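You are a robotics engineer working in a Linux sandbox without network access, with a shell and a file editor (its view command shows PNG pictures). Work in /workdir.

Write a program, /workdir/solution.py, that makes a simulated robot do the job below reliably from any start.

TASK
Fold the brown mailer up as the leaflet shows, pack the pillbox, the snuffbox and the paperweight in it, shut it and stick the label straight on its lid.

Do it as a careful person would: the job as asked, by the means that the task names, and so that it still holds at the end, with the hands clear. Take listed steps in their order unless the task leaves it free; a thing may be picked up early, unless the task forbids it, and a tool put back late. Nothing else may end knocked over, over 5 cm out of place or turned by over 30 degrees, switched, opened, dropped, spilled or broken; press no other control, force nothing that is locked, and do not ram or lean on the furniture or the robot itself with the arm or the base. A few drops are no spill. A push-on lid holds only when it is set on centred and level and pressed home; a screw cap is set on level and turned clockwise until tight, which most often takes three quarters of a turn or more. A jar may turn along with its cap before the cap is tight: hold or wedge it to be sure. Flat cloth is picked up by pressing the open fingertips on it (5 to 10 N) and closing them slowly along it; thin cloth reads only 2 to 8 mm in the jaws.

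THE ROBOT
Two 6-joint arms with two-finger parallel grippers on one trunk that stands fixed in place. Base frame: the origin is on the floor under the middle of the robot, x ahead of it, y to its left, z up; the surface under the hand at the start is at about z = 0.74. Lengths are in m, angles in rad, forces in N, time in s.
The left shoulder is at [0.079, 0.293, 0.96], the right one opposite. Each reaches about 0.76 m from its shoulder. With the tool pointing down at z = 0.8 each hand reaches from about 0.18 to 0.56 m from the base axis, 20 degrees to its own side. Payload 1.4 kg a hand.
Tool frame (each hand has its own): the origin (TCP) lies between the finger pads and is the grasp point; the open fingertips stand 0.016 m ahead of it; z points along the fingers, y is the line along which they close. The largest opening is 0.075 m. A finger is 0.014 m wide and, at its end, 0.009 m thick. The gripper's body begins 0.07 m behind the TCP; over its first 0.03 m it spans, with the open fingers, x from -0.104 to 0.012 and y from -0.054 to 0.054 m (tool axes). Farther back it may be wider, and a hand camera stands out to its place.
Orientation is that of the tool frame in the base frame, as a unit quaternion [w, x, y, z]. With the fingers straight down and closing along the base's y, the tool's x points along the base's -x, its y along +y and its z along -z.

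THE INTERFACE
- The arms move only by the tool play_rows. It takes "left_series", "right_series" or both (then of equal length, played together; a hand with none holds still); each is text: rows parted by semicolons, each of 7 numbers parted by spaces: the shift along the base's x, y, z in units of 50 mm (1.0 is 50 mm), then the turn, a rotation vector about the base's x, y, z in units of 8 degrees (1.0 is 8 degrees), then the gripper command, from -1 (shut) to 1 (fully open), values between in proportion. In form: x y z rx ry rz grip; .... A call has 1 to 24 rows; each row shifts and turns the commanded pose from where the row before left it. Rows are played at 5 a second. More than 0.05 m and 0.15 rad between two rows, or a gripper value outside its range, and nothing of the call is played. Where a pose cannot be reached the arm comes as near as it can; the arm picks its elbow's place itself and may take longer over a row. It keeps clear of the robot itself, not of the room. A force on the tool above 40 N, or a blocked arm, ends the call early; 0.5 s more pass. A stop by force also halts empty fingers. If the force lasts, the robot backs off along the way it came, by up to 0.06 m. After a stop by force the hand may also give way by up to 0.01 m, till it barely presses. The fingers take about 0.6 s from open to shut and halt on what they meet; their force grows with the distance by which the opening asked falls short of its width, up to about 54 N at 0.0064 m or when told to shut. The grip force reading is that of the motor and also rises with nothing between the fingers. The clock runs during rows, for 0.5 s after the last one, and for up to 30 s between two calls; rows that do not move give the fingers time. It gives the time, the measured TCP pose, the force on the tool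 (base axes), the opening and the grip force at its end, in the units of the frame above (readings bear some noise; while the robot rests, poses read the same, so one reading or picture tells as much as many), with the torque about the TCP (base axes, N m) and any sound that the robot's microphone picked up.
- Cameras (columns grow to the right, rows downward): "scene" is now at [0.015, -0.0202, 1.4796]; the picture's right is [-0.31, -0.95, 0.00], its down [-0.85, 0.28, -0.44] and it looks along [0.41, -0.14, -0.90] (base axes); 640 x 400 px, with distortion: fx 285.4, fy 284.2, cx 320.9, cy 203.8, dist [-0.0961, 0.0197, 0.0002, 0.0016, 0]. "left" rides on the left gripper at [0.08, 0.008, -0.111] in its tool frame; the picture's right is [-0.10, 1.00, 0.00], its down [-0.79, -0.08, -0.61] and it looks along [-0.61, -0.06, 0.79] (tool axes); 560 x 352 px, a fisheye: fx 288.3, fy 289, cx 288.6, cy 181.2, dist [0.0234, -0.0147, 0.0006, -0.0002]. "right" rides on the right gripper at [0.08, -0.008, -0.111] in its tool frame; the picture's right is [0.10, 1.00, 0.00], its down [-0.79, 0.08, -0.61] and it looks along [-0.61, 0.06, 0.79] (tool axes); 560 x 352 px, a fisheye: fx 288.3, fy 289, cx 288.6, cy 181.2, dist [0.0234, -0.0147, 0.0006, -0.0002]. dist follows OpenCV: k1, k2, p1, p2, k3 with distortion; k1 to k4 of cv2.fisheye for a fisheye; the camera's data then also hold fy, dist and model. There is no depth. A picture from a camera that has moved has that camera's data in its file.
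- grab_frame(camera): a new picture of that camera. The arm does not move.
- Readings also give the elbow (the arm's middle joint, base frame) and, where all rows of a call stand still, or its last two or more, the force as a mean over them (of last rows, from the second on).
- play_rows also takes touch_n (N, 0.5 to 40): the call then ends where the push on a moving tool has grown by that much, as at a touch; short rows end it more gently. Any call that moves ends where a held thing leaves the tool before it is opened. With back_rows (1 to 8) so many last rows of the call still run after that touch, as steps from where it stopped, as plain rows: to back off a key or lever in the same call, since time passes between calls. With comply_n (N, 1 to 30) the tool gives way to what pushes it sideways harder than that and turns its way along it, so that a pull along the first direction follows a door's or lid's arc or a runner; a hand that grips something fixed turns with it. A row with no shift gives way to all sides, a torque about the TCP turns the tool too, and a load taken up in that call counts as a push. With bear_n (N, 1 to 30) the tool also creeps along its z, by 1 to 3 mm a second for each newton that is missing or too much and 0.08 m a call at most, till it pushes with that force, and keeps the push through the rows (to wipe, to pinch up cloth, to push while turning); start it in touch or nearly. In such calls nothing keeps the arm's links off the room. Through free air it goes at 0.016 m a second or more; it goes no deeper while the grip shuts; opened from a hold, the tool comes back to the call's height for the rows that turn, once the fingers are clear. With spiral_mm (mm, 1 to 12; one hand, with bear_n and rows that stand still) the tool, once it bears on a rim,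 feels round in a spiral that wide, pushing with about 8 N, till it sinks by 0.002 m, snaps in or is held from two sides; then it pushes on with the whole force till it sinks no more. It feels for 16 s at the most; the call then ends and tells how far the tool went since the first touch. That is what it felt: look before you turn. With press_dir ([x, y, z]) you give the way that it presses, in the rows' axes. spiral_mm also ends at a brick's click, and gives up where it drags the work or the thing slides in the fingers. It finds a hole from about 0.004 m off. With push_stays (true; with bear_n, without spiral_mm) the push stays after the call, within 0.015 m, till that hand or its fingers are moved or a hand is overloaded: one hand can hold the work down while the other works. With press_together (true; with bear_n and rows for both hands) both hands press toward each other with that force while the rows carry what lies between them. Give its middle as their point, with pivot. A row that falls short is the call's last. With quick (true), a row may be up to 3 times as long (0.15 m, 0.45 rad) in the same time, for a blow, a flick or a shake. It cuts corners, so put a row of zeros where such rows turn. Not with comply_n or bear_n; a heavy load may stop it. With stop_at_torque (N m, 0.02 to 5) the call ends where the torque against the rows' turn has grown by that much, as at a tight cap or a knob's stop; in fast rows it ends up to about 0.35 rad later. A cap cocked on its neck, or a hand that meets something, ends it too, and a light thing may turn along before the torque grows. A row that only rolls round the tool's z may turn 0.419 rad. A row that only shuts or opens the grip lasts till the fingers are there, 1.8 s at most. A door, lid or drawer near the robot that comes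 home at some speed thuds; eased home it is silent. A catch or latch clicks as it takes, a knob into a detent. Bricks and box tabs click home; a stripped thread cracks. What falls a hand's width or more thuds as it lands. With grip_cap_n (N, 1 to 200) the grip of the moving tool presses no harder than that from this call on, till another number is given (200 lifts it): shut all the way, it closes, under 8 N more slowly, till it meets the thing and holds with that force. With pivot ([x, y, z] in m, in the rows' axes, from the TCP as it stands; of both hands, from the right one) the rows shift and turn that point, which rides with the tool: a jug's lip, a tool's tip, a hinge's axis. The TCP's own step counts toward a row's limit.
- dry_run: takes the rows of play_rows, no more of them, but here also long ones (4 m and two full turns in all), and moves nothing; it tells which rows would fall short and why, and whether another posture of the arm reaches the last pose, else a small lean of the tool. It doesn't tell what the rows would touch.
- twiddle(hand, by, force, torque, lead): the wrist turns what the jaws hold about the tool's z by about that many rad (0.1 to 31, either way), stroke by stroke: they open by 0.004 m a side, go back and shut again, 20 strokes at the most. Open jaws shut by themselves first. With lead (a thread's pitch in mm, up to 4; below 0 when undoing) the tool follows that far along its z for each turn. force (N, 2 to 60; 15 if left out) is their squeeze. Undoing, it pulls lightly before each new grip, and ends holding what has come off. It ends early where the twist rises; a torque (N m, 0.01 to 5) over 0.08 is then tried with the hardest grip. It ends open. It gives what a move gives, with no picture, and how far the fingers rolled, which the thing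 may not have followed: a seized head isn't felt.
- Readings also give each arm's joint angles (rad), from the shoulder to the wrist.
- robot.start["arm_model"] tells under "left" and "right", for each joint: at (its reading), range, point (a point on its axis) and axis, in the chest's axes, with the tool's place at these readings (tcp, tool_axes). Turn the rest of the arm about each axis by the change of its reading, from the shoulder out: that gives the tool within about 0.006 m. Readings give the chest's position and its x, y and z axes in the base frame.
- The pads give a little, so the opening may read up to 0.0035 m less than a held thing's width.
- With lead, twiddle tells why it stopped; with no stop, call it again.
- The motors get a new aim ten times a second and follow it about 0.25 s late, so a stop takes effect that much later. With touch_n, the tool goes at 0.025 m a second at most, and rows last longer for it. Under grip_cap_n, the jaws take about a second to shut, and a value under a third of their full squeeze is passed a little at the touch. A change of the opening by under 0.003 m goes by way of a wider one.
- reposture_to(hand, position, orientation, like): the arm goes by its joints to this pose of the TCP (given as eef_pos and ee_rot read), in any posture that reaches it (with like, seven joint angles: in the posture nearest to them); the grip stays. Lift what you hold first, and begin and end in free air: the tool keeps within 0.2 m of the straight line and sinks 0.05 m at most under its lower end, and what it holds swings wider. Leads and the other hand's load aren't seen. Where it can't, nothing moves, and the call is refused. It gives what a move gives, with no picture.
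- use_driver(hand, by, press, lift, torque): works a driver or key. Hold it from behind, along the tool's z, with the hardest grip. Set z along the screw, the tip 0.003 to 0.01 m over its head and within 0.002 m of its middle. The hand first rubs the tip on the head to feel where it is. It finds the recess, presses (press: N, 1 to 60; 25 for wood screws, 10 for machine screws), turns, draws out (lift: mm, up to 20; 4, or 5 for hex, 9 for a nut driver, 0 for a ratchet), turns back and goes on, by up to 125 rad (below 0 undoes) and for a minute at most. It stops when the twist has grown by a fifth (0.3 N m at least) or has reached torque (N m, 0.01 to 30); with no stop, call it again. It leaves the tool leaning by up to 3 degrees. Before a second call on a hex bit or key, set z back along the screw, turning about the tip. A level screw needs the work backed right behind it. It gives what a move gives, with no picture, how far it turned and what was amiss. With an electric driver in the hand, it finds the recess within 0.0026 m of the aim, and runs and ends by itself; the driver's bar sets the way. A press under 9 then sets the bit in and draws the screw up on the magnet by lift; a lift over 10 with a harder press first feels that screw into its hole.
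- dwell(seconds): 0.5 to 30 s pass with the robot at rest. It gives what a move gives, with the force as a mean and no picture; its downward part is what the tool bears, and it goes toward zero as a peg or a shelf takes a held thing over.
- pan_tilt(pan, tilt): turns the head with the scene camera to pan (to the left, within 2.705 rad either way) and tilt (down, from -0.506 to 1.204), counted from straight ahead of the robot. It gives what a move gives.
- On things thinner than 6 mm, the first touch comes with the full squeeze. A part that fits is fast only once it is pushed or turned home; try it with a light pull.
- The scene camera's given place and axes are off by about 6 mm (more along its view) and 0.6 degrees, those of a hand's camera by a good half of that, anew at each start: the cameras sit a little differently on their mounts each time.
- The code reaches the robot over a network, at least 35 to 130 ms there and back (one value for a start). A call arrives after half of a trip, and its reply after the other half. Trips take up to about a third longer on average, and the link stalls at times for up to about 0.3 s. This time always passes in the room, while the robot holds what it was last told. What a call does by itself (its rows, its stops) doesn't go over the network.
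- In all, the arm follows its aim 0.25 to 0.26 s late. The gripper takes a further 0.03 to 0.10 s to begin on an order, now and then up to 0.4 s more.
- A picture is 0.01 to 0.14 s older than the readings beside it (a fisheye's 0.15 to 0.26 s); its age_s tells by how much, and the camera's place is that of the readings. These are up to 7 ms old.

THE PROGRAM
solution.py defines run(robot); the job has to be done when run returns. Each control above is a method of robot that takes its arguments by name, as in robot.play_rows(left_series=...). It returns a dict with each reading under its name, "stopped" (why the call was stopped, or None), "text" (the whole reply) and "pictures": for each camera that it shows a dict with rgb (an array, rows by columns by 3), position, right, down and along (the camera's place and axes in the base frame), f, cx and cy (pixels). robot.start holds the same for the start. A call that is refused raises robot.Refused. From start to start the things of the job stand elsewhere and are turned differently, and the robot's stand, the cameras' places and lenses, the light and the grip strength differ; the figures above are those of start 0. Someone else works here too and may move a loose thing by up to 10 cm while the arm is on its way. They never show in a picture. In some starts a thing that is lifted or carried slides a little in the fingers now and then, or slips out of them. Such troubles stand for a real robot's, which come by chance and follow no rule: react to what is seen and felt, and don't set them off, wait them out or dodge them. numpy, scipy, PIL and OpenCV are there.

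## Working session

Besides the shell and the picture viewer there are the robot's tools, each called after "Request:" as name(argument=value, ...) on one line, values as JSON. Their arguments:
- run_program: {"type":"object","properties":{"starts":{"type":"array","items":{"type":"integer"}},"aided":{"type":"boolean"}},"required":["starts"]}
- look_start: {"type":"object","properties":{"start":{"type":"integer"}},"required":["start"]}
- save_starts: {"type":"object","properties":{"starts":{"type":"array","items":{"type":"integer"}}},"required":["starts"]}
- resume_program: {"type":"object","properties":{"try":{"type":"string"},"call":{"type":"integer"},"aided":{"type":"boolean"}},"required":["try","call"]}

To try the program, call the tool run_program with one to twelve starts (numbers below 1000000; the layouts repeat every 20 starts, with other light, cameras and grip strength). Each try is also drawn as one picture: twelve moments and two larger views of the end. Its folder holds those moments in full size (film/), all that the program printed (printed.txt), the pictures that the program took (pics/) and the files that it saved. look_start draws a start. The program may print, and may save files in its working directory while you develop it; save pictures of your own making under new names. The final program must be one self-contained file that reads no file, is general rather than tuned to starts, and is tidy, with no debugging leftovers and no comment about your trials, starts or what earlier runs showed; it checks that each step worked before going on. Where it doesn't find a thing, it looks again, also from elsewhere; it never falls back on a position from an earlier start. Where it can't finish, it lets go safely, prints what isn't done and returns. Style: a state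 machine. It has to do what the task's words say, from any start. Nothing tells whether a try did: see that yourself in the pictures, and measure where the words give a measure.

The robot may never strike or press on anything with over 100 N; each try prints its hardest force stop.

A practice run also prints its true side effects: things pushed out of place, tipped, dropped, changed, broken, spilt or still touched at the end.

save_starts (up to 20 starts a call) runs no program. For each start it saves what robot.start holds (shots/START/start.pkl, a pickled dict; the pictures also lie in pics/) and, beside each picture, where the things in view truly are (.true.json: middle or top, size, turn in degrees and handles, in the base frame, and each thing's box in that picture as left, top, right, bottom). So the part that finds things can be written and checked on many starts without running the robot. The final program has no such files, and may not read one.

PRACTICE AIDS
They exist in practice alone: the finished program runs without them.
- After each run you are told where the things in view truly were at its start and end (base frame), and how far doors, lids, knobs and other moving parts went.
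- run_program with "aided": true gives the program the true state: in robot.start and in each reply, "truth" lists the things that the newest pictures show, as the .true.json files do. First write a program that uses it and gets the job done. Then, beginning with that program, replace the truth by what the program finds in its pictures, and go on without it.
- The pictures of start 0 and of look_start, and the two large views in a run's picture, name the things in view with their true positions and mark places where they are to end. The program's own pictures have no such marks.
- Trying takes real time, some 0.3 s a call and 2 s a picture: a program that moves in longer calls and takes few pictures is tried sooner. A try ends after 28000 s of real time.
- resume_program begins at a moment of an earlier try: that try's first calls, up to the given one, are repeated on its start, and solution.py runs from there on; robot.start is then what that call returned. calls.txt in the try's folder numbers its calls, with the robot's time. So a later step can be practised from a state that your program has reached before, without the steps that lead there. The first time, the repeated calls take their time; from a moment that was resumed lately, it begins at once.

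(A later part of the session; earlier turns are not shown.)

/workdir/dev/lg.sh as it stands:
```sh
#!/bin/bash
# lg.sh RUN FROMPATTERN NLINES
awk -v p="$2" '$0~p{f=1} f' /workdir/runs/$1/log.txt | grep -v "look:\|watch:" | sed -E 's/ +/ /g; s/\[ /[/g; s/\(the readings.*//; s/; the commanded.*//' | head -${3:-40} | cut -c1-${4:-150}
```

```bash
cd /workdir; echo "#### 120"; grep "== \|FAIL\|call .*stop" runs/093_start120/log.txt | sed -E 's/ +/ /g' | tail -32 | cut -c1-210; cat src/g_sides.py
```

```text
#### 120
 [call 109] stopped in row 18 (left hand): the force on the tool passed its limit at 40 N (the readings are from after the stop); the commanded pose is now the measured one ['stopped in row 18 (left hand): the 
== centre_blank from call 107 t=167 real=279: | (297.0 -15.3 3.7)
== centre_blank from call 117 t=178 real=297: | (294.0 -1.9 1.2)
== lift_back_wall from call 124 t=213 real=349: B=30 Rw=1 | (292.4 -1.0 0.2)
== raise_back_wall from call 139 t=250 real=410: B=152 lid=2 tuck=1 LBe=-24 RBe=-24 Rw=1 | (293.0 -1.0 0.3)
== make_room from call 151 t=265 real=434: B=152 tuck=1 LBe=-24 RBe=-24 Rw=1 | (409.0 2.0 0.0)
== lift_front_wall from call 159 t=303 real=526: F=48 B=73 tuck=1 LBe=-19 RBe=-19 Rw=1 | (423.4 3.7 -0.3)
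== raise_front_wall from call 177 t=339 real=577: F=87 B=73 tuck=1 LFe=-10 LBe=-19 RFe=-10 RBe=-19 Rw=1 | (425.3 4.0 0.5)
== fold_ears from call 190 t=387 real=647: F=83 B=78 tuck=1 LFe=-10 LBe=-19 RFe=84 RBe=89 Rw=1 | (424.8 4.3 0.4)
== fold_ears from call 207 t=436 real=709: F=81 B=80 tuck=1 LFe=88 LBe=86 RFe=84 RBe=89 Rw=1 | (424.7 4.0 0.5)
== fold_sides from call 224 t=462 real=750: F=88 B=90 lid=2 LFe=88 LBe=86 RFe=84 RBe=88 Rw=2 | (425.0 4.6 0.7)
== fold_sides from call 238 t=488 real=785: F=88 B=89 lid=1 LFe=88 LBe=86 RFe=84 RBe=88 Rw=2 Rt=15 | (425.1 5.7 1.5)
== fold_sides from call 250 t=515 real=825: F=86 B=88 lid=1 LFe=88 LBe=86 RFe=84 RBe=89 Rw=1 Ro=44 Rt=17 Ri=1 | (426.0 5.7 1.4)
== fold_sides from call 262 t=554 real=894: F=86 B=88 LFe=87 LBe=86 RFe=84 RBe=89 Rw=1 Ro=52 Rt=57 Ri=61 | (433.0 7.0 -3.1)
== fold_sides from call 284 t=568 real=916: F=88 B=87 LFe=87 LBe=86 RFe=84 RBe=89 Rw=1 Ro=51 Rt=57 Ri=61 | (408.1 2.3 -0.2)
== fold_sides from call 293 t=594 real=960: F=88 B=90 lid=1 LFe=87 LBe=86 RFe=84 RBe=89 Rw=2 Ro=51 Rt=57 Ri=61 | (409.0 2.0 -0.5)
== fold_sides from call 307 t=621 real=999: F=88 B=90 lid=2 LFe=87 LBe=86 RFe=84 RBe=89 Rw=2 Ro=51 Rt=56 Ri=61 | (409.0 2.0 -0.5)
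== fold_sides from call 321 t=658 real=1055: F=87 B=88 LFe=87 LBe=86 RFe=89 RBe=89 Rw=1 Ro=90 Rt=85 Ri=94 | (413.2 4.8 -2.8)
== fold_sides from call 343 t=683 real=1092: F=87 B=88 LFe=87 LBe=86 Lt=12 RFe=89 RBe=89 Rw=1 Ro=90 Rt=85 Ri=95 | (413.9 4.2 -3.1)
== fold_sides from call 355 t=710 real=1136: F=87 B=88 LFe=87 LBe=86 Lt=11 RFe=89 RBe=89 Rw=1 Ro=90 Rt=85 Ri=95 | (414.0 4.2 -3.0)
== fold_sides from call 367 t=737 real=1182: F=87 B=88 LFe=87 LBe=86 Lt=10 RFe=89 RBe=89 Rw=1 Ro=90 Rt=85 Ri=95 | (414.0 4.8 -3.0)
== fold_sides from call 379 t=764 real=1221: F=87 B=88 LFe=87 LBe=86 Lt=11 RFe=89 RBe=89 Rw=1 Ro=90 Rt=85 Ri=95 | (414.4 5.0 -3.2)
== fold_sides from call 391 t=791 real=1263: F=87 B=88 LFe=87 LBe=86 Lt=11 Li=-1 RFe=89 RBe=89 Rw=1 Ro=90 Rt=85 Ri=95 | (414.7 5.2 -3.2)
== fold_sides from call 403 t=818 real=1303: F=87 B=88 LFe=87 LBe=86 Lt=11 RFe=89 RBe=89 Rw=1 Ro=90 Rt=85 Ri=95 | (414.9 5.2 -3.1)
== fold_sides from call 415 t=845 real=1337: F=87 B=88 LFe=87 LBe=86 Lt=11 RFe=89 RBe=89 Rw=1 Ro=90 Rt=85 Ri=95 | (416.0 6.2 -3.1)
== fold_sides from call 427 t=872 real=1371: F=87 B=88 LFe=87 LBe=86 Lt=11 RFe=89 RBe=89 Rw=1 Ro=90 Rt=85 Ri=95 | (416.3 6.2 -3.2)
== fold_sides from call 439 t=899 real=1406: F=87 B=88 LFe=87 LBe=86 Lt=11 RFe=89 RBe=89 Rw=1 Ro=90 Rt=85 Ri=95 | (416.8 6.8 -3.2)
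== fold_sides from call 451 t=926 real=1445: F=87 B=88 LFe=87 LBe=86 Lt=11 Li=-1 RFe=89 RBe=89 Rw=1 Ro=90 Rt=85 Ri=95 | (418.3 7.8 -3.2)
== fold_sides from call 463 t=953 real=1484: F=87 B=88 LFe=87 LBe=86 Lt=11 RFe=89 RBe=89 Rw=1 Ro=90 Rt=85 Ri=95 | (418.3 7.8 -3.2)
== fold_sides from call 475 t=980 real=1523: F=87 B=88 LFe=87 LBe=86 Lt=11 Li=-1 RFe=89 RBe=89 Rw=1 Ro=90 Rt=85 Ri=95 | (418.8 8.6 -3.2)
== fold_sides from call 487 t=1007 real=1564: F=87 B=88 LFe=88 LBe=86 Lo=42 Lt=16 Li=1 RFe=89 RBe=89 Rw=1 Ro=90 Rt=85 Ri=95 | (419.1 8.7 -3.3)
FAILURE could not roll in the left wall


# ------------------------------------------------------ ears and side walls

EAR_WAY = {'front': {-20: (42, 9, 8, 0.07, 0.5, -75, -20, 15, 0),
                     20: (41, 9, 9, 0.07, 0.7, -75, -20, 17, 0),
                     45: (39, 9, 10, 0.07, 0.6, -75, -18, 20, 0),
                     90: (37, 6, 12, 0.08, 0.3, -75, -5, 22, 0),
                     125: (35, 8, 14, 0.08, 0.2, -80, 4, 26, 0),
                     160: (35, 9, 14, 0.09, 0.2, -80, 6, 27, 0)},
           'back': {-20: (42, 22, 13, 0.06, 0.5, -40, -28, 37, 0),
                    0: (40, 18, 13, 0.06, 0.5, -40, -28, 35, 0),
                    45: (37, 8, 13, 0.06, 0.4, -42, -35, 34, 0),
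                    90: (35, 7, 14, 0.07, 0.2, -55, -38, 25, 0),
                    125: (35, 8, 15, 0.08, 0.2, -68, -36, 10, 0),
                    150: (35, 8, 15, 0.08, 0.2, -70, -36, 5, 0)}}
EAR_TOP, EAR_WALL = {'front': 134, 'back': 142}, {'front': 90, 'back': 80}


def fold_ears(rig, mailer, hand, walls, more):
    """Sweep one side's ears of these walls far into the box, so that they spring back to square."""
    side = mailer.side(hand)
    hold_down(rig, mailer.side(OTHER[hand]), (-3, 180, 3), tilted(108, 16), 18, 50)
    for wall in walls:
        flap, rest = ear_flap(wall, min(mailer[wall], EAR_WALL[wall])), min(mailer[f'{hand} {wall} ear'], 60)
        press_over(rig, side, flap, EAR_WAY[wall], rest, EAR_TOP[wall] + more, 5)
        rig.move(hand, [side.pose((-40, 190, 130), (-30, -10, 25))], 0.15)
    rig.play({OTHER[hand]: let_up(rig, OTHER[hand], 0.09 * EZ)})


SIDE_U, ROLL_REACH = 3, 28
SIDE_FLAP = Flap((SIDE_U, OUTER_V, CARD / 2), EY, TIP_V + 2 - OUTER_V)
CREASE = [(3, 0, 5.3, -3), (8, 0.3, 5.3, -8), (14, 1, 5.3, -14), (21, 2.5, 5.3, -20), (29, 3.3, 5.3, -22), (34, 3.5, 5.3, -20)]
RAISE = [(7, 0.5, 3.5, 8), (12, 1, 4, 9), (18, 2, 4, 11), (25, 3, 3.5, 13), (33, 4, 2.8, 16), (42, 5, 2, 19), (52, 6, 1.2, 22),
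         (64, 7, 0.6, 24), (76, 8, 0.4, 26), (88, 9, 0.4, 26), (100, 10, 0.4, 26)]
ROLL = [(22, 32, 29, 30, None, 0, 0), (45, 34, 31, 32, None, 0.5, 0), (65, 38, 33, 34, None, 1.5, 0), (82, 42, 34, 36, 12, 1.8, 0.6),
        (92, 52, 35, 36, 24, 2.5, 2), (92, 76, 35, 30, 8, 2.5, 5), (92, 95, 36, 22, 0, 2.5, 6), (92, 120, 37, 12, -1, 2.5, 5.5),
        (92, 145, 37, 4, -1, 2, 3), (92, 160, 37, 1, -1, 2, 2)]


def hold_floor(rig, side):
    hold_down(rig, side, (-1, 39, 3), (96, -15, 29), 16, 0, 90)


def leave_floor(rig, side):
    legs = [Leg(None, push=NO_PUSH), side.pose((-1, 55, 35), (96, -15, 32)), side.pose((-10, 95, 100), (96, -15, 36)), side.pose((-20, 190, 150), (70, -10, 25))]
    rig.move(side.hand, legs, 0.15)


def crease_side(rig, side):
    """Lift a flat side strip by its cut edge, so that it keeps a kink and its edge stays off the table."""
    att, down = (0, -23, 0), -1.2 * EZ
    foot = SIDE_FLAP.point(0) * (1, 1, 0) + side.reach(att, -EY) * EY + (side.reach(att, -EZ) - 0.3) * EZ
    rig.play({side.hand: rig.swing(side.hand, side.pose(foot + (0, 15, 60), att), 0)})
    legs = [side.leg(foot + (0, 7, 10), att), side.leg(foot + 3 * EY, att, down), side.leg(foot - 2 * EY, att, down - 3 * EY)]
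    stroke(rig, side.hand, legs + [side.leg(foot - EY, att, down + (rub, -4.5, 0)) for rub in (3, -3, 0)], 0.04)
    offset = side.local(rig.tip(side.hand).p) - SIDE_FLAP.point(0)
    legs = [side.leg(SIDE_FLAP.point(angle, SIDE_FLAP.radius - short) + offset, (0, -23, lean),
                     SIDE_FLAP.push(angle, 1.6 * min(1, angle / 20), bite)) for angle, short, bite, lean in CREASE]
    stroke(rig, side.hand, legs)
    rig.robot.dwell(seconds=1.5)
    stroke(rig, side.hand, [legs[3]._replace(push=NO_PUSH), side.pose(SIDE_FLAP.point(12) + 16 * EY, att)], 0.08)


def strip_point(outer, bend, reach=TIP_V - INNER_V, behind=0.0):
    """A point by a side wall's inner panel, `reach` from its hinge, with the wall folded by these angles."""
    strip = Flap((SIDE_U, OUTER_V, CARD / 2), EY, TOP_V - OUTER_V)
    hinge = strip.point(outer) + (INNER_V - TOP_V) * strip.radial(outer + min(0.8 * bend, 92))
    return hinge + reach * strip.radial(outer + bend) - behind * strip.radial(outer + bend + 90)


def raise_side(rig, side, edge):
    """Carry a side strip's kinked edge up on a fingertip till the wall nearly stands, and let it spring back."""
    _, out, up = edge - SIDE_FLAP.hinge
    start = np.clip(np.degrees(np.arctan2(up, out)) - 5, RAISE[0][0], 40)
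    keys = [[np.interp(start, next(zip(*RAISE)), part) for part in zip(*RAISE)]] + [key for key in RAISE if key[0] > start + 3]
    att, first = (0, -20, keys[0][3]), SIDE_FLAP.point(start, SIDE_FLAP.radius - keys[0][1])
    foot = first + (side.reach(att, -EY) - 1.5) * EY - 9 * EZ
    rig.play({side.hand: rig.swing(side.hand, side.pose(foot + (0, 22, 35), att), 0)})
    stroke(rig, side.hand, [side.leg(foot + (0, 12, 3), att), side.leg(foot, att, -3.5 * EY)], 0.06)
    offset = side.local(rig.tip(side.hand).p) - first
    legs = [side.leg(SIDE_FLAP.point(angle, SIDE_FLAP.radius - short) + offset * (1, 1, 1 - angle / 130), (0, -20 - max(0, angle - 46) / 5, lean),
                     SIDE_FLAP.push(angle, 1.6 * min(1, (angle - start + 2) / 14), bite)) for angle, short, bite, lean in keys]
    stroke(rig, side.hand, legs)
    rig.robot.dwell(seconds=2)
    stroke(rig, side.hand, [leg._replace(push=NO_PUSH) for leg in legs[-2:-7:-1]] + [legs[-6].pose.shifted(side.vector((0, 8, -5)) * MM)], 0.1)


def roll_leg(side, outer, bend, back, lean, clear, inward, down):
    """The inner fingertip on the inner panel's back, the other one `clear` of the upright wall, or shut."""
    axes = side.box.R @ about(EX, -side.sign * lean) @ attitude(0, back, 180)
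    point = strip_point(outer, bend, ROLL_REACH, 4.8)
    gap = 0 if clear is None else max(0, (OUTER_V + CARD / 2 + clear - point[1]) / cosd(lean) - 3.3)
    shift = axes[:, 1] * side.sign * (gap / 2 + 3.3) + 3 * axes[:, 2]
    return Leg(Pose(side.pose(point, (0, 0, 0)).p + shift * MM, axes), gap * MM, side.wrench((0.4 * down, -inward, -down)))


def roll_side(rig, side, edge, again):
    """Roll a raised side strip over the ears and squeeze its tab along the floor into the slot."""
    legs = [roll_leg(side, *key) for key in ROLL[4 * again:]]
    first = legs[0].pose.shifted(side.vector((0, 25, -6) if again else (0, max(12, edge[1] - 160), 0)) * MM)
    rows = rig.swing(side.hand, first * Pose((0, 0, -0.07)), 0.07 * again)
    rig.play({side.hand: rows + rig.line(side.hand, [first], after=rows[-1])})
    stroke(rig, side.hand, legs[:-2])
    rig.robot.dwell(seconds=4)
    stroke(rig, side.hand, legs[-2:])


def lock_side(rig, side):
    """Squeeze a rolled wall, and rock the hand so that the inner finger drives the tab down, till it clicks."""
    def leg(lean, down=0.0, twist=0.0, gap=0, z=26):
        leg = side.leg((SIDE_U, EAR_V + 0.5, z), (0, -35, lean), (0.2 * down, 0, -down), gap)
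        return leg._replace(push=leg.push + np.r_[0, 0, 0, side.box.R @ EX * side.sign * twist])

    rig.move(side.hand, [leg(0)])
    rig.grip(side.hand, 0)
    leave_floor(rig, Side(side.box, OTHER[side.hand]))
    for lean, twist in ((-3, 1.0), (-7, 1.6), (-12, 1.6), (-17, 1.6)):
        if not rig.clicked:
            rig.move(side.hand, [leg(lean, 10, twist)])
    gap = 22 if rig.clicked else 70
    rig.grip(side.hand, 0, grip_cap_n=22)
    rig.move(side.hand, [leg(-3, 4)])
    rig.grip(side.hand, 0.016)
    rig.move(side.hand, [leg(0, gap=gap, z=30)], grip_cap_n=200)
    rig.move(side.hand, [side.leg((SIDE_U - 25, EAR_V, 100), (0, -33, 0))], 0.1)


def nudge_walls(rig, side, back):
    """Push the front wall and pull the back wall upright, where the friction in their creases keeps them."""
    att = (0, -20, 15)
    front = np.array([-WALL_U - CARD / 2 - side.reach(att, EX), 60, 46])
    rows = rig.swing(side.hand, side.pose(front + (-25, 10, 45), att), 0)
    rows += rig.line(side.hand, [side.leg(front - 20 * EX, att)], after=rows[-1])
    rig.play({side.hand: rows})
    stroke(rig, side.hand, [side.leg(front + 2 * EX, att, 3 * EX)], 0.03)
    stroke(rig, side.hand, [side.leg(front - 12 * EX, att)], 0.02)
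    hook, wing = (-10, -15, 42), Flap((WALL_U, 116, CARD / 2), EX, 108)
    behind, out = wing.point(back, behind=22), 42 * EY
    legs = [side.pose(front + (-25, 30, 45), att), side.pose((0, 165, 125), hook), side.pose(behind + out, hook), side.pose(behind, hook)]
    rig.move(side.hand, legs, 0.15)
    stroke(rig, side.hand, [side.leg(wing.point(98, behind=7), hook, -0.7 * EX)], 0.05)
    stroke(rig, side.hand, [side.leg(wing.point(84, behind=12), hook)], 0.025)
    rig.move(side.hand, [side.pose(wing.point(84, behind=12) + out, hook), side.pose((3, 220, 90), (0, -20, 20))], 0.15)
```

```bash
cd /workdir; echo "#### 129"; dev/lg.sh 093_start129 "== centre_blank" 60 150; sed -n 1,75p src/f_walls.py
```

```text
#### 129
== centre_blank from call 108 t=168 real=283: | (305.7 125.7 2.2)
 117 lift_back:5 r[210 103 61] d[2 1 -1] g0 | | (305.8 125.6 2.2)
 118 hold_down:6 l[2 5 0] d[6 -5 3] g0 | | (305.9 125.9 2.1)
 119 lift_edge:4 r[199 105 1] d[3 -1 0] g0 l[6 3 2] d[2 -3 1] g0 | | (305.9 125.9 2.1)
 120 lift_edge:14 r[131 100 78] d[40 5 7] g0 l[6 3 3] d[2 -3 0] g0 | lid=-1 | (305.9 125.8 2.2)
 121 lift_edge:17 r[220 108 41] d[1 -3 0] g0 l[2 5 0] d[6 -5 3] g0 | lid=-1 | (305.9 125.7 2.1)
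 122 lift_edge:4 r[200 106 1] d[1 -2 0] g0 l[5 3 1] d[3 -3 2] g0 | lid=-1 | (305.9 125.5 2.1)
 123 lift_edge:14 r[69 114 97] d[29 -8 21] g0 l[5 3 1] d[3 -3 2] g0 | lid=-1 | (305.9 125.4 2.1)
 124 lift_edge:17 r[206 107 61] d[0 -1 -2] g0 l[2 4 0] d[6 -4 3] g0 | | (305.9 125.2 2.1)
 125 lift_back:10 r[190 171 128] d[0 -1 2] g0 | | (305.9 125.1 2.1)
 126 lift_back:11 l[12 32 63] d[-3 -2 0] g0 | | (306.0 125.1 2.1)
 127 fly:3 l[-26 160 218] d[-1 -2 2] g74 r[-25 160 219] d[-2 2 1] g74 | | (306.0 125.1 2.2)
 SEEN q223 1.3s (301.5 128.1 2.4) err(-5 3 0.3) 
== lift_back_wall from call 116 t=203 real=335: | (306.0 125.1 2.2)
 132 lift_back:5 r[210 103 62] d[2 1 -2] g0 | | (306.0 125.0 2.2)
 133 hold_down:6 l[1 5 0] d[7 -5 3] g0 | | (306.0 125.1 2.2)
 134 lift_edge:4 r[200 106 1] d[2 -2 0] g0 l[5 2 2] d[3 -2 1] g0 | | (306.0 125.1 2.2)
 135 lift_edge:14 r[133 103 80] d[40 3 5] g0 l[5 3 2] d[3 -3 1] g0 | lid=-1 | (306.0 125.0 2.2)
 136 lift_edge:17 r[220 108 38] d[3 -2 3] g0 l[2 5 0] d[6 -5 3] g0 | lid=-1 | (306.0 124.9 2.2)
 137 lift_edge:4 r[202 106 1] d[-1 -2 0] g0 l[4 3 1] d[4 -3 2] g0 | lid=-1 | (306.0 124.9 2.2)
 138 lift_edge:14 r[72 115 100] d[28 -9 18] g0 l[4 4 1] d[4 -4 2] g0 | B=1 lid=-1 | (306.0 124.9 2.2)
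 139 lift_edge:17 r[208 109 59] d[-1 -3 0] g0 l[2 4 0] d[6 -4 3] g0 | B=1 lid=-1 | (306.2 125.0 2.1)
 140 lift_back:10 r[193 170 128] d[-3 0 2] g0 | B=1 lid=-1 | (306.1 125.0 2.1)
 141 lift_back:11 l[13 32 61] d[-3 -2 2] g0 | lid=-1 | (306.2 125.0 2.0)
 142 fly:3 l[-27 161 219] d[0 -3 1] g75 r[-24 159 220] d[-2 2 0] g75 | lid=-1 | (306.3 124.9 2.0)
 SEEN q223 1.2s (301.9 128.0 2.4) err(-4 3 0.3) 
== lift_back_wall from call 131 t=238 real=386: lid=-1 | (306.3 124.9 2.0)
 147 lift_back:5 r[213 104 61] d[-1 0 -1] g0 | lid=-1 | (306.3 124.9 2.0)
 148 hold_down:6 l[0 4 0] d[8 -4 3] g0 | lid=-1 | (306.3 124.8 2.0)
 149 lift_edge:4 r[200 105 1] d[2 -1 0] g0 l[4 2 1] d[4 -2 2] g0 | lid=-1 | (306.4 124.8 2.0)
 150 lift_edge:14 r[136 102 83] d[37 3 2] g0 l[4 2 2] d[4 -2 1] g0 | B=2 | (306.3 124.8 2.0)
 151 lift_edge:17 r[225 107 44] d[-2 -1 -3] g0 l[0 3 0] d[8 -3 3] g0 | B=2 | (306.3 124.8 2.0)
 152 lift_edge:4 r[202 106 1] d[-1 -2 0] g0 l[2 2 1] d[6 -2 2] g0 | B=2 | (306.3 124.7 2.0)
 153 lift_edge:14 r[98 106 110] d[2 0 8] g0 l[3 2 1] d[5 -2 2] g0 | B=35 lid=65 Rw=19 | (306.3 124.4 2.0)
 154 lift_edge:17 r[209 109 60] d[-1 -2 -1] g0 l[0 4 0] d[8 -4 3] g0 | B=17 lid=29 Rw=6 | (306.4 124.3 2.0)
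 155 lift_back:10 r[190 171 129] d[0 -1 1] g0 | B=17 lid=29 Rw=6 | (306.4 124.2 2.0)
 156 lift_back:11 l[12 30 61] d[-3 0 2] g0 | B=17 lid=29 Rw=6 | (306.3 124.2 1.9)
 157 fly:3 l[-28 159 217] d[1 -1 3] g74 r[-25 159 220] d[-2 3 0] g74 | B=17 lid=29 Rw=6 | (306.4 124.3 2.0)
 SEEN q209 2.1s B=14 lid=32 Rw=6 (302.1 127.2 2.3) err(-4 3 0.3) 
== lift_back_wall from call 146 t=275 real=469: B=17 lid=29 Rw=6 | (306.4 124.3 2.0)
 162 lift_back:5 r[209 103 57] d[3 1 3] g0 | B=17 lid=29 Rw=6 | (306.1 124.3 2.1)
 163 hold_down:6 l[0 5 0] d[8 -5 3] g0 | B=17 lid=29 Rw=6 | (306.9 124.0 2.1)
 164 lift_edge:4 r[192 106 2] d[6 -2 -1] g0 l[3 3 1] d[5 -3 2] g0 | B=17 lid=29 Rw=6 | (306.9 124.0 2.1)
 165 lift_edge:14 r[87 112 84] d[6 -6 20] g0 l[3 3 1] d[5 -3 2] g0 | B=48 lid=46 Rw=17 | (307.0 123.9 1.8)
 166 lift_edge:17 r[199 107 47] d[2 -2 -2] g0 l[0 5 0] d[8 -5 3] g0 | B=16 lid=25 Rw=5 | (307.0 124.0 1.9)
 167 lift_back:10 r[191 171 128] d[-1 -1 2] g0 | B=16 lid=25 Rw=5 | (307.0 123.9 1.8)
 168 lift_back:11 l[9 30 61] d[1 0 2] g0 | B=16 lid=25 Rw=5 | (307.0 123.6 1.8)
 169 fly:3 l[-27 157 220] d[0 1 0] g74 r[-26 159 221] d[-1 3 -1] g74 | B=16 lid=25 Rw=5 | (307.0 123.8 1.8)
 SEEN q213 2.0s B=13 lid=27 Rw=5 (302.5 126.6 2.3) err(-5 3 0.4) 
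== lift_back_wall from call 161 t=304 real=510: B=16 lid=25 Rw=5 | (307.0 123.8 1.8)
 174 lift_back:5 r[211 104 60] d[1 0 0] g0 | B=16 lid=25 Rw=5 | (307.1 123.9 1.8)
 175 hold_down:6 l[0 6 0] d[8 -6 3] g0 | B=16 lid=25 Rw=5 | (307.0 123.8 1.8)
 176 lift_edge:4 r[194 106 1] d[5 -2 0] g0 l[2 4 1] d[6 -4 2] g0 | B=16 lid=25 Rw=5 | (307.0 123.8 1.8)
 177 lift_edge:14 r[90 106 92] d[4 0 13] g0 l[2 4 1] d[6 -4 2] g0 | B=43 lid=54 Rw=14 | (307.1 123.4 1.8)
 178 lift_edge:17 r[203 107 46] d[-1 -1 0] g0 l[0 5 0] d[8 -5 3] g0 | B=15 lid=24 Rw=4 | (307.0 123.2 1.8)
 179 lift_back:10 r[189 172 130] d[1 -2 0] g0 | B=15 lid=24 Rw=4 | (307.0 123.2 1.8)
 180 lift_back:11 l[9 31 61] d[0 -1 2] g0 | B=15 lid=24 Rw=4 | (307.9 122.2 2.0)
 181 fly:3 l[-30 162 219] d[2 -3 1] g74 r[-25 160 220] d[-3 1 0] g75 | B=15 lid=24 Rw=4 | (307.7 122.4 1.9)
 SEEN q212 2.0s B=13 lid=27 Rw=4 (303.1 125.4 2.2) err(-5 3 0.2) 
== lift_back_wall from call 173 t=333 real=554: B=15 lid=24 Rw=4 | (307.7 122.4 1.9)


# ------------------------------------------------- front and back walls

class Flap:
    """A flap in a Side's terms. Unfolded, it runs from the point `hinge` in the direction `out`; it folds towards `up`."""

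    def __init__(self, hinge, out, radius, up=EZ, along=EY):
        self.hinge, self.out, self.radius = np.array(hinge, float), np.array(out, float), radius
        self.up, self.along = up, along

    def radial(self, angle):
        return self.out * cosd(angle) + self.up * sind(angle)

    def point(self, angle, radius=None, behind=0.0):
        """A point on the flap, by default on its edge, or a little behind its outer face."""
        return self.hinge + (radius or self.radius) * self.radial(angle) - behind * self.radial(angle + 90)

    def push(self, angle, bend, bite=0.0):
        """A force from its parts round the hinge and towards it."""
        return bend * self.radial(angle + 90) - bite * self.radial(angle)


def ear_flap(wall, angle):
    """The ear of the front or back wall, with that wall at this angle."""
    way = 1 if wall == 'back' else -1
    wall = Flap((way * WALL_U, EAR_V, CARD / 2), way * EX, 55)
    return Flap(wall.hinge, EY, 48, wall.radial(angle + 90), wall.radial(angle))


def lift_edge(rig, side, flap, att, bite, bend, top, rest=0.0, roll=15, slant=0.0):
    """Push on a flap's cut edge with the side of a fingertip, carry the edge up by friction, and let it back."""
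    att = np.array(att, float)
    foot = flap.point(rest) * (1, 1, 0) + side.reach(att, -flap.out) * flap.out + (side.reach(att, -EZ) - 1) * EZ
    stroke(rig, side.hand, [side.leg(foot + 8 * flap.out + 10 * EZ, att), side.leg(foot + 5 * flap.out, att, -1.5 * EZ),
                            side.leg(foot - 2 * flap.out, att, -3 * flap.out - 1.5 * EZ),
                            side.leg(foot, att, slant * EY - 0.85 * bite * flap.out - 1.5 * EZ)], 0.04)
    offset = side.local(rig.tip(side.hand).p) - flap.point(rest)
    angles = np.r_[rest + np.array([0, 4, 8, 13]), np.linspace(rest + 20, top, int((top - rest) / 10))]
    legs = []
    for angle in angles:
        share = min((angle - rest) / 16, 1)
        push = flap.push(angle, bend * share, bite) + slant * cosd(angle) * EY
        legs.append(side.leg(flap.point(angle) + offset, att + np.r_[0, flap.out[:2]] * roll * share, push))
    stroke(rig, side.hand, legs)
    back = np.linspace(top, 0.45 * top, 4)
    legs = [side.leg(flap.point(angle) + offset + k * 4 * flap.out, att) for k, angle in enumerate(back)]
    stroke(rig, side.hand, legs + [side.leg(flap.point(back[-1]) + offset + 28 * flap.out, att)], 0.1)


def lift_back(rig, mailer):
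    """Hold the floor down and lift lid and back wall by the edge of a wing, till the wall keeps a bend."""
    left, right = mailer.side('left'), mailer.side('right')
    att, wing, rest = (-45, -12, 15), Flap((WALL_U, 104, CARD / 2), EX, 143), mailer['back']
    rows = rig.swing('right', right.pose((150, 200, 120), att), 0)
    rig.play({'right': rows + rig.swing('right', right.pose((212, 104, 60), att), after=rows[-1])})
    hold_down(rig, left, (8, 0, 3), (90, -8, 35), 22)
    if rest < 5:
        lift_edge(rig, right, wing, att, 6, 2.5, 36, slant=-1.5)
    lift_edge(rig, right, wing, att, 4, 2.5, 74, max(rest, 8), slant=-1.2)
    rig.move('right', [right.pose((190, 170, 130), att)], 0.12)
    rig.play({'left': let_up(rig, 'left', (0, 0.03, 0.06))})


def press_over(rig, side, flap, way, rest, top, hold):
    """Hook a fingertip behind a raised flap, press the flap over to `top`, hold it there and let it back.

    The way gives, at some angles of the flap, the tip's (radius, distance behind the flap) and the hand's attitude.
    """
    def leg(angle, push=True, clear=0.0, wide=0.0):
        radius, behind, w, moment, bite, *att = (np.interp(angle, list(way), part) for part in zip(*way.values()))
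        force = moment / (radius * MM) * np.clip((angle - rest) / 35, 0, 1)
        return side.leg(flap.point(angle, radius + wide, behind) + w * flap.along - clear * unit(flap.radial(angle + 90) * (1, 1, 0)), att, flap.push(angle, force, bite * force + 0.7) * push)

    def drawn(pose):
```

```bash
cd /workdir; for d in runs/091* runs/092* runs/093*; do echo "$(basename $d) $(grep '== lift_back_wall\|== raise_back_wall' $d/log.txt | sed -E 's/.*real=[0-9]+: //; s/\|.*//; s/ +/ /g; s/[LR]Be=-?[0-9]+ //g' | tr '\n' ';') $(grep 'lift_edge:14' $d/log.txt | head -2 | sed -E 's/ +/ /g; s/\[ /[/g; s/.*lift_edge:14 //; s/g0 l.*g0 \|//; s/\|.*//' | tr '\n' ';')"; done | cut -c1-230
```

```text
091_start80 B=26 Rw=1 ;B=152 lid=2 Rw=1 ; l[-4 2 -1] d[12 -2 4] g0 r[133 103 79] d[40 1 6] g0 ;r[133 103 79] d[40 1 6]  B=2 ;
091_start81 B=27 Rw=1 ;B=143 lid=5 Rw=1 ; r[170 103 83] d[3 0 3]  B=26 lid=14 Rw=12 ;r[98 105 123] d[2 -1 -2]  B=65 lid=12 Rw=12 ;
091_start82 B=26 Rw=1 ;B=151 lid=2 Rw=1 ; r[172 103 83] d[1 1 3]  B=26 lid=13 RBe=1 Rw=13 ;r[105 103 121] d[-3 0 -1]  B=62 lid=12 RBe=1 Rw=11 ;
091_start83 B=28 Rw=1 ;B=152 lid=6 Rw=1 ; r[170 105 84] d[3 0 1]  B=27 lid=14 Rw=13 ;r[97 104 122] d[2 0 -3]  B=65 lid=12 Rw=10 ;
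091_start84 B=27 tuck=-1 Rw=1 ;B=152 lid=2 Rw=1 ; r[171 104 85] d[2 0 2]  B=27 lid=14 tuck=-1 Rw=12 ;r[101 105 122] d[1 0 -2]  B=64 lid=12 tuck=-1 Rw=12 ;
091_start85 B=27 Rw=1 ;B=153 lid=5 tuck=1 Rw=1 ; r[172 103 83] d[1 1 3]  B=26 lid=14 Rw=12 ;r[100 104 122] d[0 -1 -2]  B=64 lid=12 Rw=10 ;
091_start86 B=27 Rw=1 ;B=152 tuck=-1 Rw=1 ; r[170 104 85] d[2 0 1]  B=27 lid=14 Rw=13 ;r[102 105 122] d[1 -1 -2]  B=63 lid=12 Rw=11 ;
091_start87 B=27 Rw=1 ;B=149 lid=21 Rw=1 ; r[171 102 83] d[1 1 2]  B=26 lid=13 Rw=12 ;r[98 103 121] d[3 0 -3]  B=64 lid=12 Rw=10 ;
091_start88 B=27 Rw=1 ;B=152 lid=2 Rw=1 ; r[169 105 85] d[2 0 1]  B=27 lid=14 Rw=12 ;r[100 104 122] d[1 0 -3]  B=64 lid=12 Rw=10 ;
091_start89 B=20 lid=15 Rw=3 ;B=150 lid=17 LFe=1 Rw=3 ; r[170 104 87] d[2 1 -1]  B=28 lid=13 Rw=11 ;r[114 97 130] d[-11 7 -11]  B=47 lid=38 Rw=16 ;
091_start90 B=27 Rw=1 ;B=153 lid=2 Rw=1 ; r[172 101 84] d[2 0 2]  B=27 lid=13 Rw=10 ;r[102 103 122] d[-2 0 -3]  B=63 lid=12 Rw=10 ;
091_start92 B=26 Rw=1 ;B=149 lid=2 Rw=1 ; r[169 105 84] d[3 0 1]  B=26 lid=14 Rw=13 ;r[102 106 120] d[0 0 -1]  B=63 lid=12 Rw=12 ;
092_start107 B=27 Rw=1 ;B=144 lid=6 tuck=1 Rw=1 ; r[172 100 85] d[2 1 1]  B=27 lid=14 Rw=12 ;r[98 104 122] d[1 -1 -3]  B=65 lid=13 Rw=10 ;
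092_start108 B=26 Rw=1 ;B=151 lid=2 Rw=1 ; r[169 103 84] d[2 1 1]  B=26 lid=14 Rw=13 ;r[100 103 122] d[0 0 -3]  B=63 lid=12 Rw=11 ;
092_start109 B=2 ;B=26 Rw=1 ;B=151 lid=2 ; r[130 102 79] d[41 5 7]  ;r[67 115 100] d[32 -9 19]  B=2 ;
092_start112 B=27 Rw=1 ;B=150 lid=2 tuck=1 Rw=1 ; r[171 105 83] d[1 0 3]  B=26 lid=13 Rw=13 ;r[102 106 121] d[-1 -2 -1]  B=64 lid=12 Rw=11 ;
092_start91  
092_start93 B=27 Rw=1 ;B=27 lid=6 tuck=1 Rw=1 ; r[169 104 84] d[2 1 1]  B=26 lid=14 Rw=13 ;r[98 105 121] d[1 -1 -3]  B=64 lid=12 Rw=11 ;
092_start94 B=27 Rw=1 ;B=150 lid=3 Rw=1 ; r[170 104 85] d[2 1 1]  B=26 lid=14 Rw=13 ;r[98 106 122] d[2 -1 -2]  B=64 lid=12 Rw=11 ;
092_start95 B=26 Rw=1 ;B=152 lid=2 Rw=1 ; r[171 103 83] d[1 0 2]  B=27 lid=13 LBe=1 Rw=11 ;r[103 105 121] d[-1 -1 -2]  B=63 lid=12 LBe=1 Rw=11 ;
092_start96 B=27 Rw=1 ;B=128 lid=8 Rw=1 ; r[171 102 82] d[1 1 4]  B=26 lid=13 Rw=12 ;r[99 105 122] d[0 -1 -3]  B=64 lid=12 Rw=11 ;
092_start97 B=27 Rw=1 ;B=152 lid=2 tuck=1 Rw=1 ; r[169 102 84] d[3 0 1]  B=27 lid=13 Rw=12 ;r[99 104 122] d[2 0 -3]  B=64 lid=12 Rw=12 ;
092_start98 B=27 Rw=1 ;B=152 lid=5 tuck=1 Rw=1 ; r[171 103 84] d[2 1 2]  B=27 lid=13 Rw=12 ;r[100 104 122] d[0 0 -2]  B=64 lid=12 Rw=10 ;
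092_start99 B=28 Rw=1 ;B=154 lid=4 tuck=1 Rw=1 ; r[169 101 88] d[4 1 -2]  B=29 lid=14 Rw=12 ;r[96 103 123] d[3 0 -3]  B=66 lid=12 Rw=10 ;
093_start120 B=30 Rw=1 ;B=152 lid=2 tuck=1 Rw=1 ; r[167 105 83] d[4 0 2]  B=27 lid=13 Rw=12 ;r[83 107 110] d[15 -3 9]  B=71 lid=10 Rw=9 ;
093_start121 B=26 Rw=1 ;B=150 lid=2 Rw=1 ; r[169 104 82] d[2 1 3]  B=26 lid=13 Rw=12 ;r[100 106 120] d[-1 -1 -1]  B=63 lid=12 Rw=11 ;
093_start122 B=27 Lw=1 Rw=1 ;B=153 lid=2 Lw=1 Rw=1 ; r[171 103 85] d[2 1 2]  B=27 lid=13 Lw=1 Rw=12 ;r[100 103 123] d[0 0 -3]  B=64 lid=12 Lw=1 Rw=10 ;
093_start123 B=27 Rw=1 ;B=153 lid=2 tuck=1 Rw=1 ; r[171 104 83] d[2 0 2]  B=26 lid=14 Rw=13 ;r[98 104 122] d[2 -1 -3]  B=65 lid=12 Rw=10 ;
093_start125 B=27 Rw=1 ;B=144 lid=3 tuck=1 Rw=1 ; r[169 105 85] d[3 0 1]  B=27 lid=14 Rw=13 ;r[100 106 122] d[1 -1 -2]  B=64 lid=12 Rw=12 ;
093_start128 B=28 Rw=1 ;B=152 lid=4 Rw=1 ; r[169 104 85] d[3 0 1]  B=27 lid=14 Rw=13 ;r[96 106 122] d[3 -1 -3]  B=66 lid=12 Rw=11 ;
093_start129  ;lid=-1 ;B=17 lid=29 Rw=6 ;B=16 lid=25 Rw=5 ;B=15 lid=24 Rw=4 ;B=16 lid=26 Rw=5 ; r[131 100 78] d[40 5 7]  lid=-1 ;r[69 114 97] d[29 -8 21]  lid=-1 ;
093_start131 B=27 Rw=1 ;B=151 lid=2 Rw=1 ; r[172 105 82] d[1 0 4]  B=26 lid=14 Rw=13 ;r[101 106 121] d[-2 -1 -3]  B=64 lid=12 Rw=11 ;
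093_start132 B=27 Rw=1 ;B=150 lid=2 Rw=1 ; r[172 103 83] d[1 0 3]  B=26 lid=13 Rw=12 ;r[100 105 121] d[-1 -1 -2]  B=63 lid=12 Rw=11 ;
093_start133 B=27 Rw=1 ;B=129 lid=9 tuck=1 Rw=1 ; r[171 102 83] d[2 1 2]  B=26 lid=14 Rw=13 ;r[99 103 122] d[0 -1 -3]  B=64 lid=13 Rw=11 ;
093_start134 B=27 Rw=1 ;B=150 lid=2 Rw=1 ; r[171 104 84] d[1 1 3]  B=26 lid=14 Rw=13 ;r[99 105 122] d[2 -1 -1]  B=64 lid=12 Rw=11 ;
093_start137 B=27 Rw=1 ;B=151 lid=2 Rw=1 ; r[168 102 85] d[3 1 2]  B=27 lid=14 Rw=13 ;r[100 103 122] d[0 0 -2]  B=63 lid=12 Rw=12 ;
```

```bash
cd /workdir; dev/lg.sh 093_start120 "== fold_sides from call 321" 44 150 | sed -E 's/F=.*LBe=[0-9]+//; s/RFe.*Ri=[0-9]+//'; echo; dev/lg.sh 093_start120 "== fold_sides from call 475" 14 150 | sed -E 's/F=.*LBe=[0-9]+//; s/RFe.*Ri=[0-9]+//'
```

```text
== fold_sides from call 321 t=658 real=1055:   | (413.2 4.8 -2.8)
 344 hold_down:6 r[-5 43 1] d[4 -4 2] g0 |   | (412.9 4.5 -2.8)
 345 crease_side:4 l[5 239 63] d[-2 0 -3] g0 |   | (413.0 4.5 -2.8)
 346 crease_side:6 l[-1 221 0] d[4 1 0] g0 r[-5 42 2] d[4 -3 1] g0 |   | (413.0 4.0 -3.0)
 347 crease_side:10 l[-1 194 66] d[0 4 -1] g0 r[-6 41 2] d[5 -2 1] g0 |  Lo=11 Lt=30 Li=15 
 349 crease_side:12 l[6 230 29] d[-3 -1 -3] g0 r[-5 43 2] d[4 -4 1] g0 |  Lt=12  | (413.1 4
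 350 leave_floor:2 r[-20 190 151] d[0 0 -1] g0 |  Lt=12  | (413.8 4.2 -3.0)
 351 fly:3 l[-68 159 223] d[-2 1 -3] g74 r[-71 160 223] d[1 0 -3] g75 |  Lt=12  | (413.9 4.
 SEEN q322 1.1s F=85 B=90 Lt=17 (419.9 3.6 -2.7) err(6 -1 0.4) 
== fold_sides from call 343 t=683 real=1092:  Lt=12  | (413.9 4.2 -3.1)
 356 hold_down:6 r[-4 42 2] d[3 -3 1] g0 |  Lt=12  | (413.7 4.2 -3.1)
 357 raise_side:7 l[5 242 46] d[-2 0 -4] g0 |  Lt=12  | (413.6 4.2 -3.0)
 358 raise_side:8 l[5 220 10] d[-2 1 -3] g0 r[-6 41 2] d[5 -2 1] g0 |  Lt=10  | (413.6 4.2 
 359 raise_side:12 l[6 80 109] d[-1 5 -3] g0 r[-5 42 2] d[4 -3 1] g0 |  Lt=10  | (413.9 4.1
 361 raise_side:14 l[8 194 70] d[-3 1 -3] g0 r[-5 42 2] d[4 -3 1] g0 |  Lt=11  | (413.7 4.2
 362 leave_floor:2 r[-20 190 155] d[0 0 -5] g0 |  Lt=11  | (414.0 4.2 -3.0)
 363 fly:3 l[-69 161 222] d[-1 -1 -2] g74 r[-72 160 223] d[2 0 -3] g74 |  Lt=11  | (414.0 4
 SEEN q322 1.3s F=85 B=90 Lt=18 Li=-5 (420.3 3.6 -2.8) err(6 -1 0.2) 
== fold_sides from call 355 t=710 real=1136:  Lt=11  | (414.0 4.2 -3.0)
 368 hold_down:6 r[-5 43 1] d[4 -4 2] g0 |  Lt=11  | (414.0 4.3 -3.0)
 369 raise_side:7 l[5 246 45] d[-2 -4 -4] g0 |  Lt=11  | (414.0 4.3 -3.0)
 370 raise_side:8 l[7 215 12] d[-4 5 -5] g0 r[-6 42 2] d[5 -3 1] g0 |  Lt=9  | (414.0 4.3 -
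 371 raise_side:12 l[6 75 109] d[1 6 -3] g0 r[-6 43 1] d[5 -4 2] g0 |  Lt=9  | (413.9 4.3 -
 373 raise_side:14 l[11 191 72] d[-4 0 -3] g0 r[-5 44 2] d[4 -5 1] g0 |  Lt=10  | (414.0 4.
 374 leave_floor:2 r[-18 191 156] d[-2 -1 -6] g0 |  Lt=10  | (414.1 4.7 -3.1)
 375 fly:3 l[-67 159 221] d[-3 1 -1] g74 r[-70 158 223] d[0 2 -3] g75 |  Lt=10  | (414.0 4.
 SEEN q322 1.3s F=85 B=89 Lt=18 Li=-6 (420.5 4.0 -2.7) err(6 -1 0.3) 
== fold_sides from call 367 t=737 real=1182:  Lt=10  | (414.0 4.8 -3.0)
 380 hold_down:6 r[-6 43 2] d[5 -4 1] g0 |  Lt=10  | (414.0 4.5 -3.0)
 381 raise_side:7 l[6 243 44] d[-3 -1 -3] g0 |  Lt=10  | (414.0 4.6 -3.0)
 382 raise_side:8 l[5 220 10] d[-2 1 -3] g0 r[-6 42 2] d[5 -3 1] g0 |  Lt=9 Li=-1  | (414.0
 383 raise_side:12 l[5 80 109] d[0 5 -3] g0 r[-6 42 2] d[5 -3 1] g0 |  Lt=9 Li=-1  | (413.9
 385 raise_side:14 l[7 195 69] d[-3 0 -2] g0 r[-6 43 2] d[5 -4 1] g0 |  Lt=11  | (414.1 4.4
 386 leave_floor:2 r[-20 189 152] d[0 1 -2] g0 |  Lt=11  | (414.4 5.0 -3.1)
 387 fly:3 l[-68 159 221] d[-2 1 -1] g74 r[-70 158 222] d[0 2 -2] g74 |  Lt=11  | (414.4 5.
 SEEN q320 1.4s F=86 B=89 Lt=20 Li=-7 (421.0 4.1 -2.8) err(7 -1 0.4) 
== fold_sides from call 379 t=764 real=1221:  Lt=11  | (414.4 5.0 -3.2)
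 392 hold_down:6 r[-5 43 2] d[4 -4 1] g0 |  Lt=11  | (414.1 4.9 -3.1)
 393 raise_side:7 l[6 242 44] d[-3 0 -3] g0 |  Lt=11  | (414.1 4.9 -3.1)
 394 raise_side:8 l[7 219 9] d[-4 1 -2] g0 r[-7 41 2] d[6 -2 1] g0 |  Lt=9 Li=-1  | (414.1 
 395 raise_side:12 l[7 79 109] d[0 5 -3] g0 r[-6 42 2] d[5 -3 1] g0 |  Lt=9 Li=-1  | (414.0
 397 raise_side:14 l[11 195 70] d[-4 0 -3] g0 r[-6 42 2] d[5 -3 1] g0 |  Lt=11 Li=-1  | (41
 398 leave_floor:2 r[-20 190 154] d[0 0 -4] g0 |  Lt=11 Li=-1  | (414.7 5.2 -3.2)
 399 fly:3 l[-66 163 222] d[-4 -3 -2] g74 r[-71 159 225] d[1 1 -5] g74 |  Lt=11 Li=-1  | (4

== fold_sides from call 475 t=980 real=1523:  Lt=11 Li=-1  | (418.8 8.6 -3.2)
 488 hold_down:6 r[-7 42 2] d[6 -3 1] g0 |  Lt=11 Li=-1  | (418.8 8.2 -3.4)
 489 raise_side:7 l[9 243 42] d[-6 -1 0] g0 |  Lt=11 Li=-1  | (418.7 8.2 -3.3)
 490 raise_side:8 l[7 220 7] d[-4 0 0] g0 r[-7 42 2] d[6 -3 1] g0 |  Lt=10 Li=-1  | (418.7 
 491 raise_side:12 l[7 82 107] d[0 3 -1] g0 r[-8 42 2] d[7 -3 1] g0 |  Lo=82 Lt=31 Li=9  | 
 493 raise_side:14 l[11 195 67] d[-5 0 -1] g0 r[-7 43 1] d[6 -4 2] g0 |  Lo=43 Lt=16 Li=1  
 494 leave_floor:2 r[-20 190 156] d[0 0 -6] g0 |  Lo=42 Lt=16 Li=1  | (419.1 8.7 -3.3)
 495 fly:3 l[-66 160 221] d[-4 0 -1] g74 r[-70 159 226] d[0 1 -6] g74 |  Lo=42 Lt=16 Li=1  
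 SEEN q307 1.1s F=85 B=89 Lo=42 Lt=22 (425.3 8.0 -2.9) err(6 -1 0.3) 
== fold_sides from call 487 t=1007 real=1564:  Lo=42 Lt=16 Li=1  | (419.1 8.7 -3.3)
FAILURE could not roll in the left wall
spent {'play_rows': (348, 1085), 'pan_tilt': (3, 4), 'grab_frame': (120, 230), 'reposture_to': (4, 4), 'dwell': (24, 115)}
repeats {'clear the table': 3, 'slide the blank into place': 2, 'slide the mailer into place': 2, 'roll in the right wall': 7, 'nudges': 3, 'rolls': 2
```

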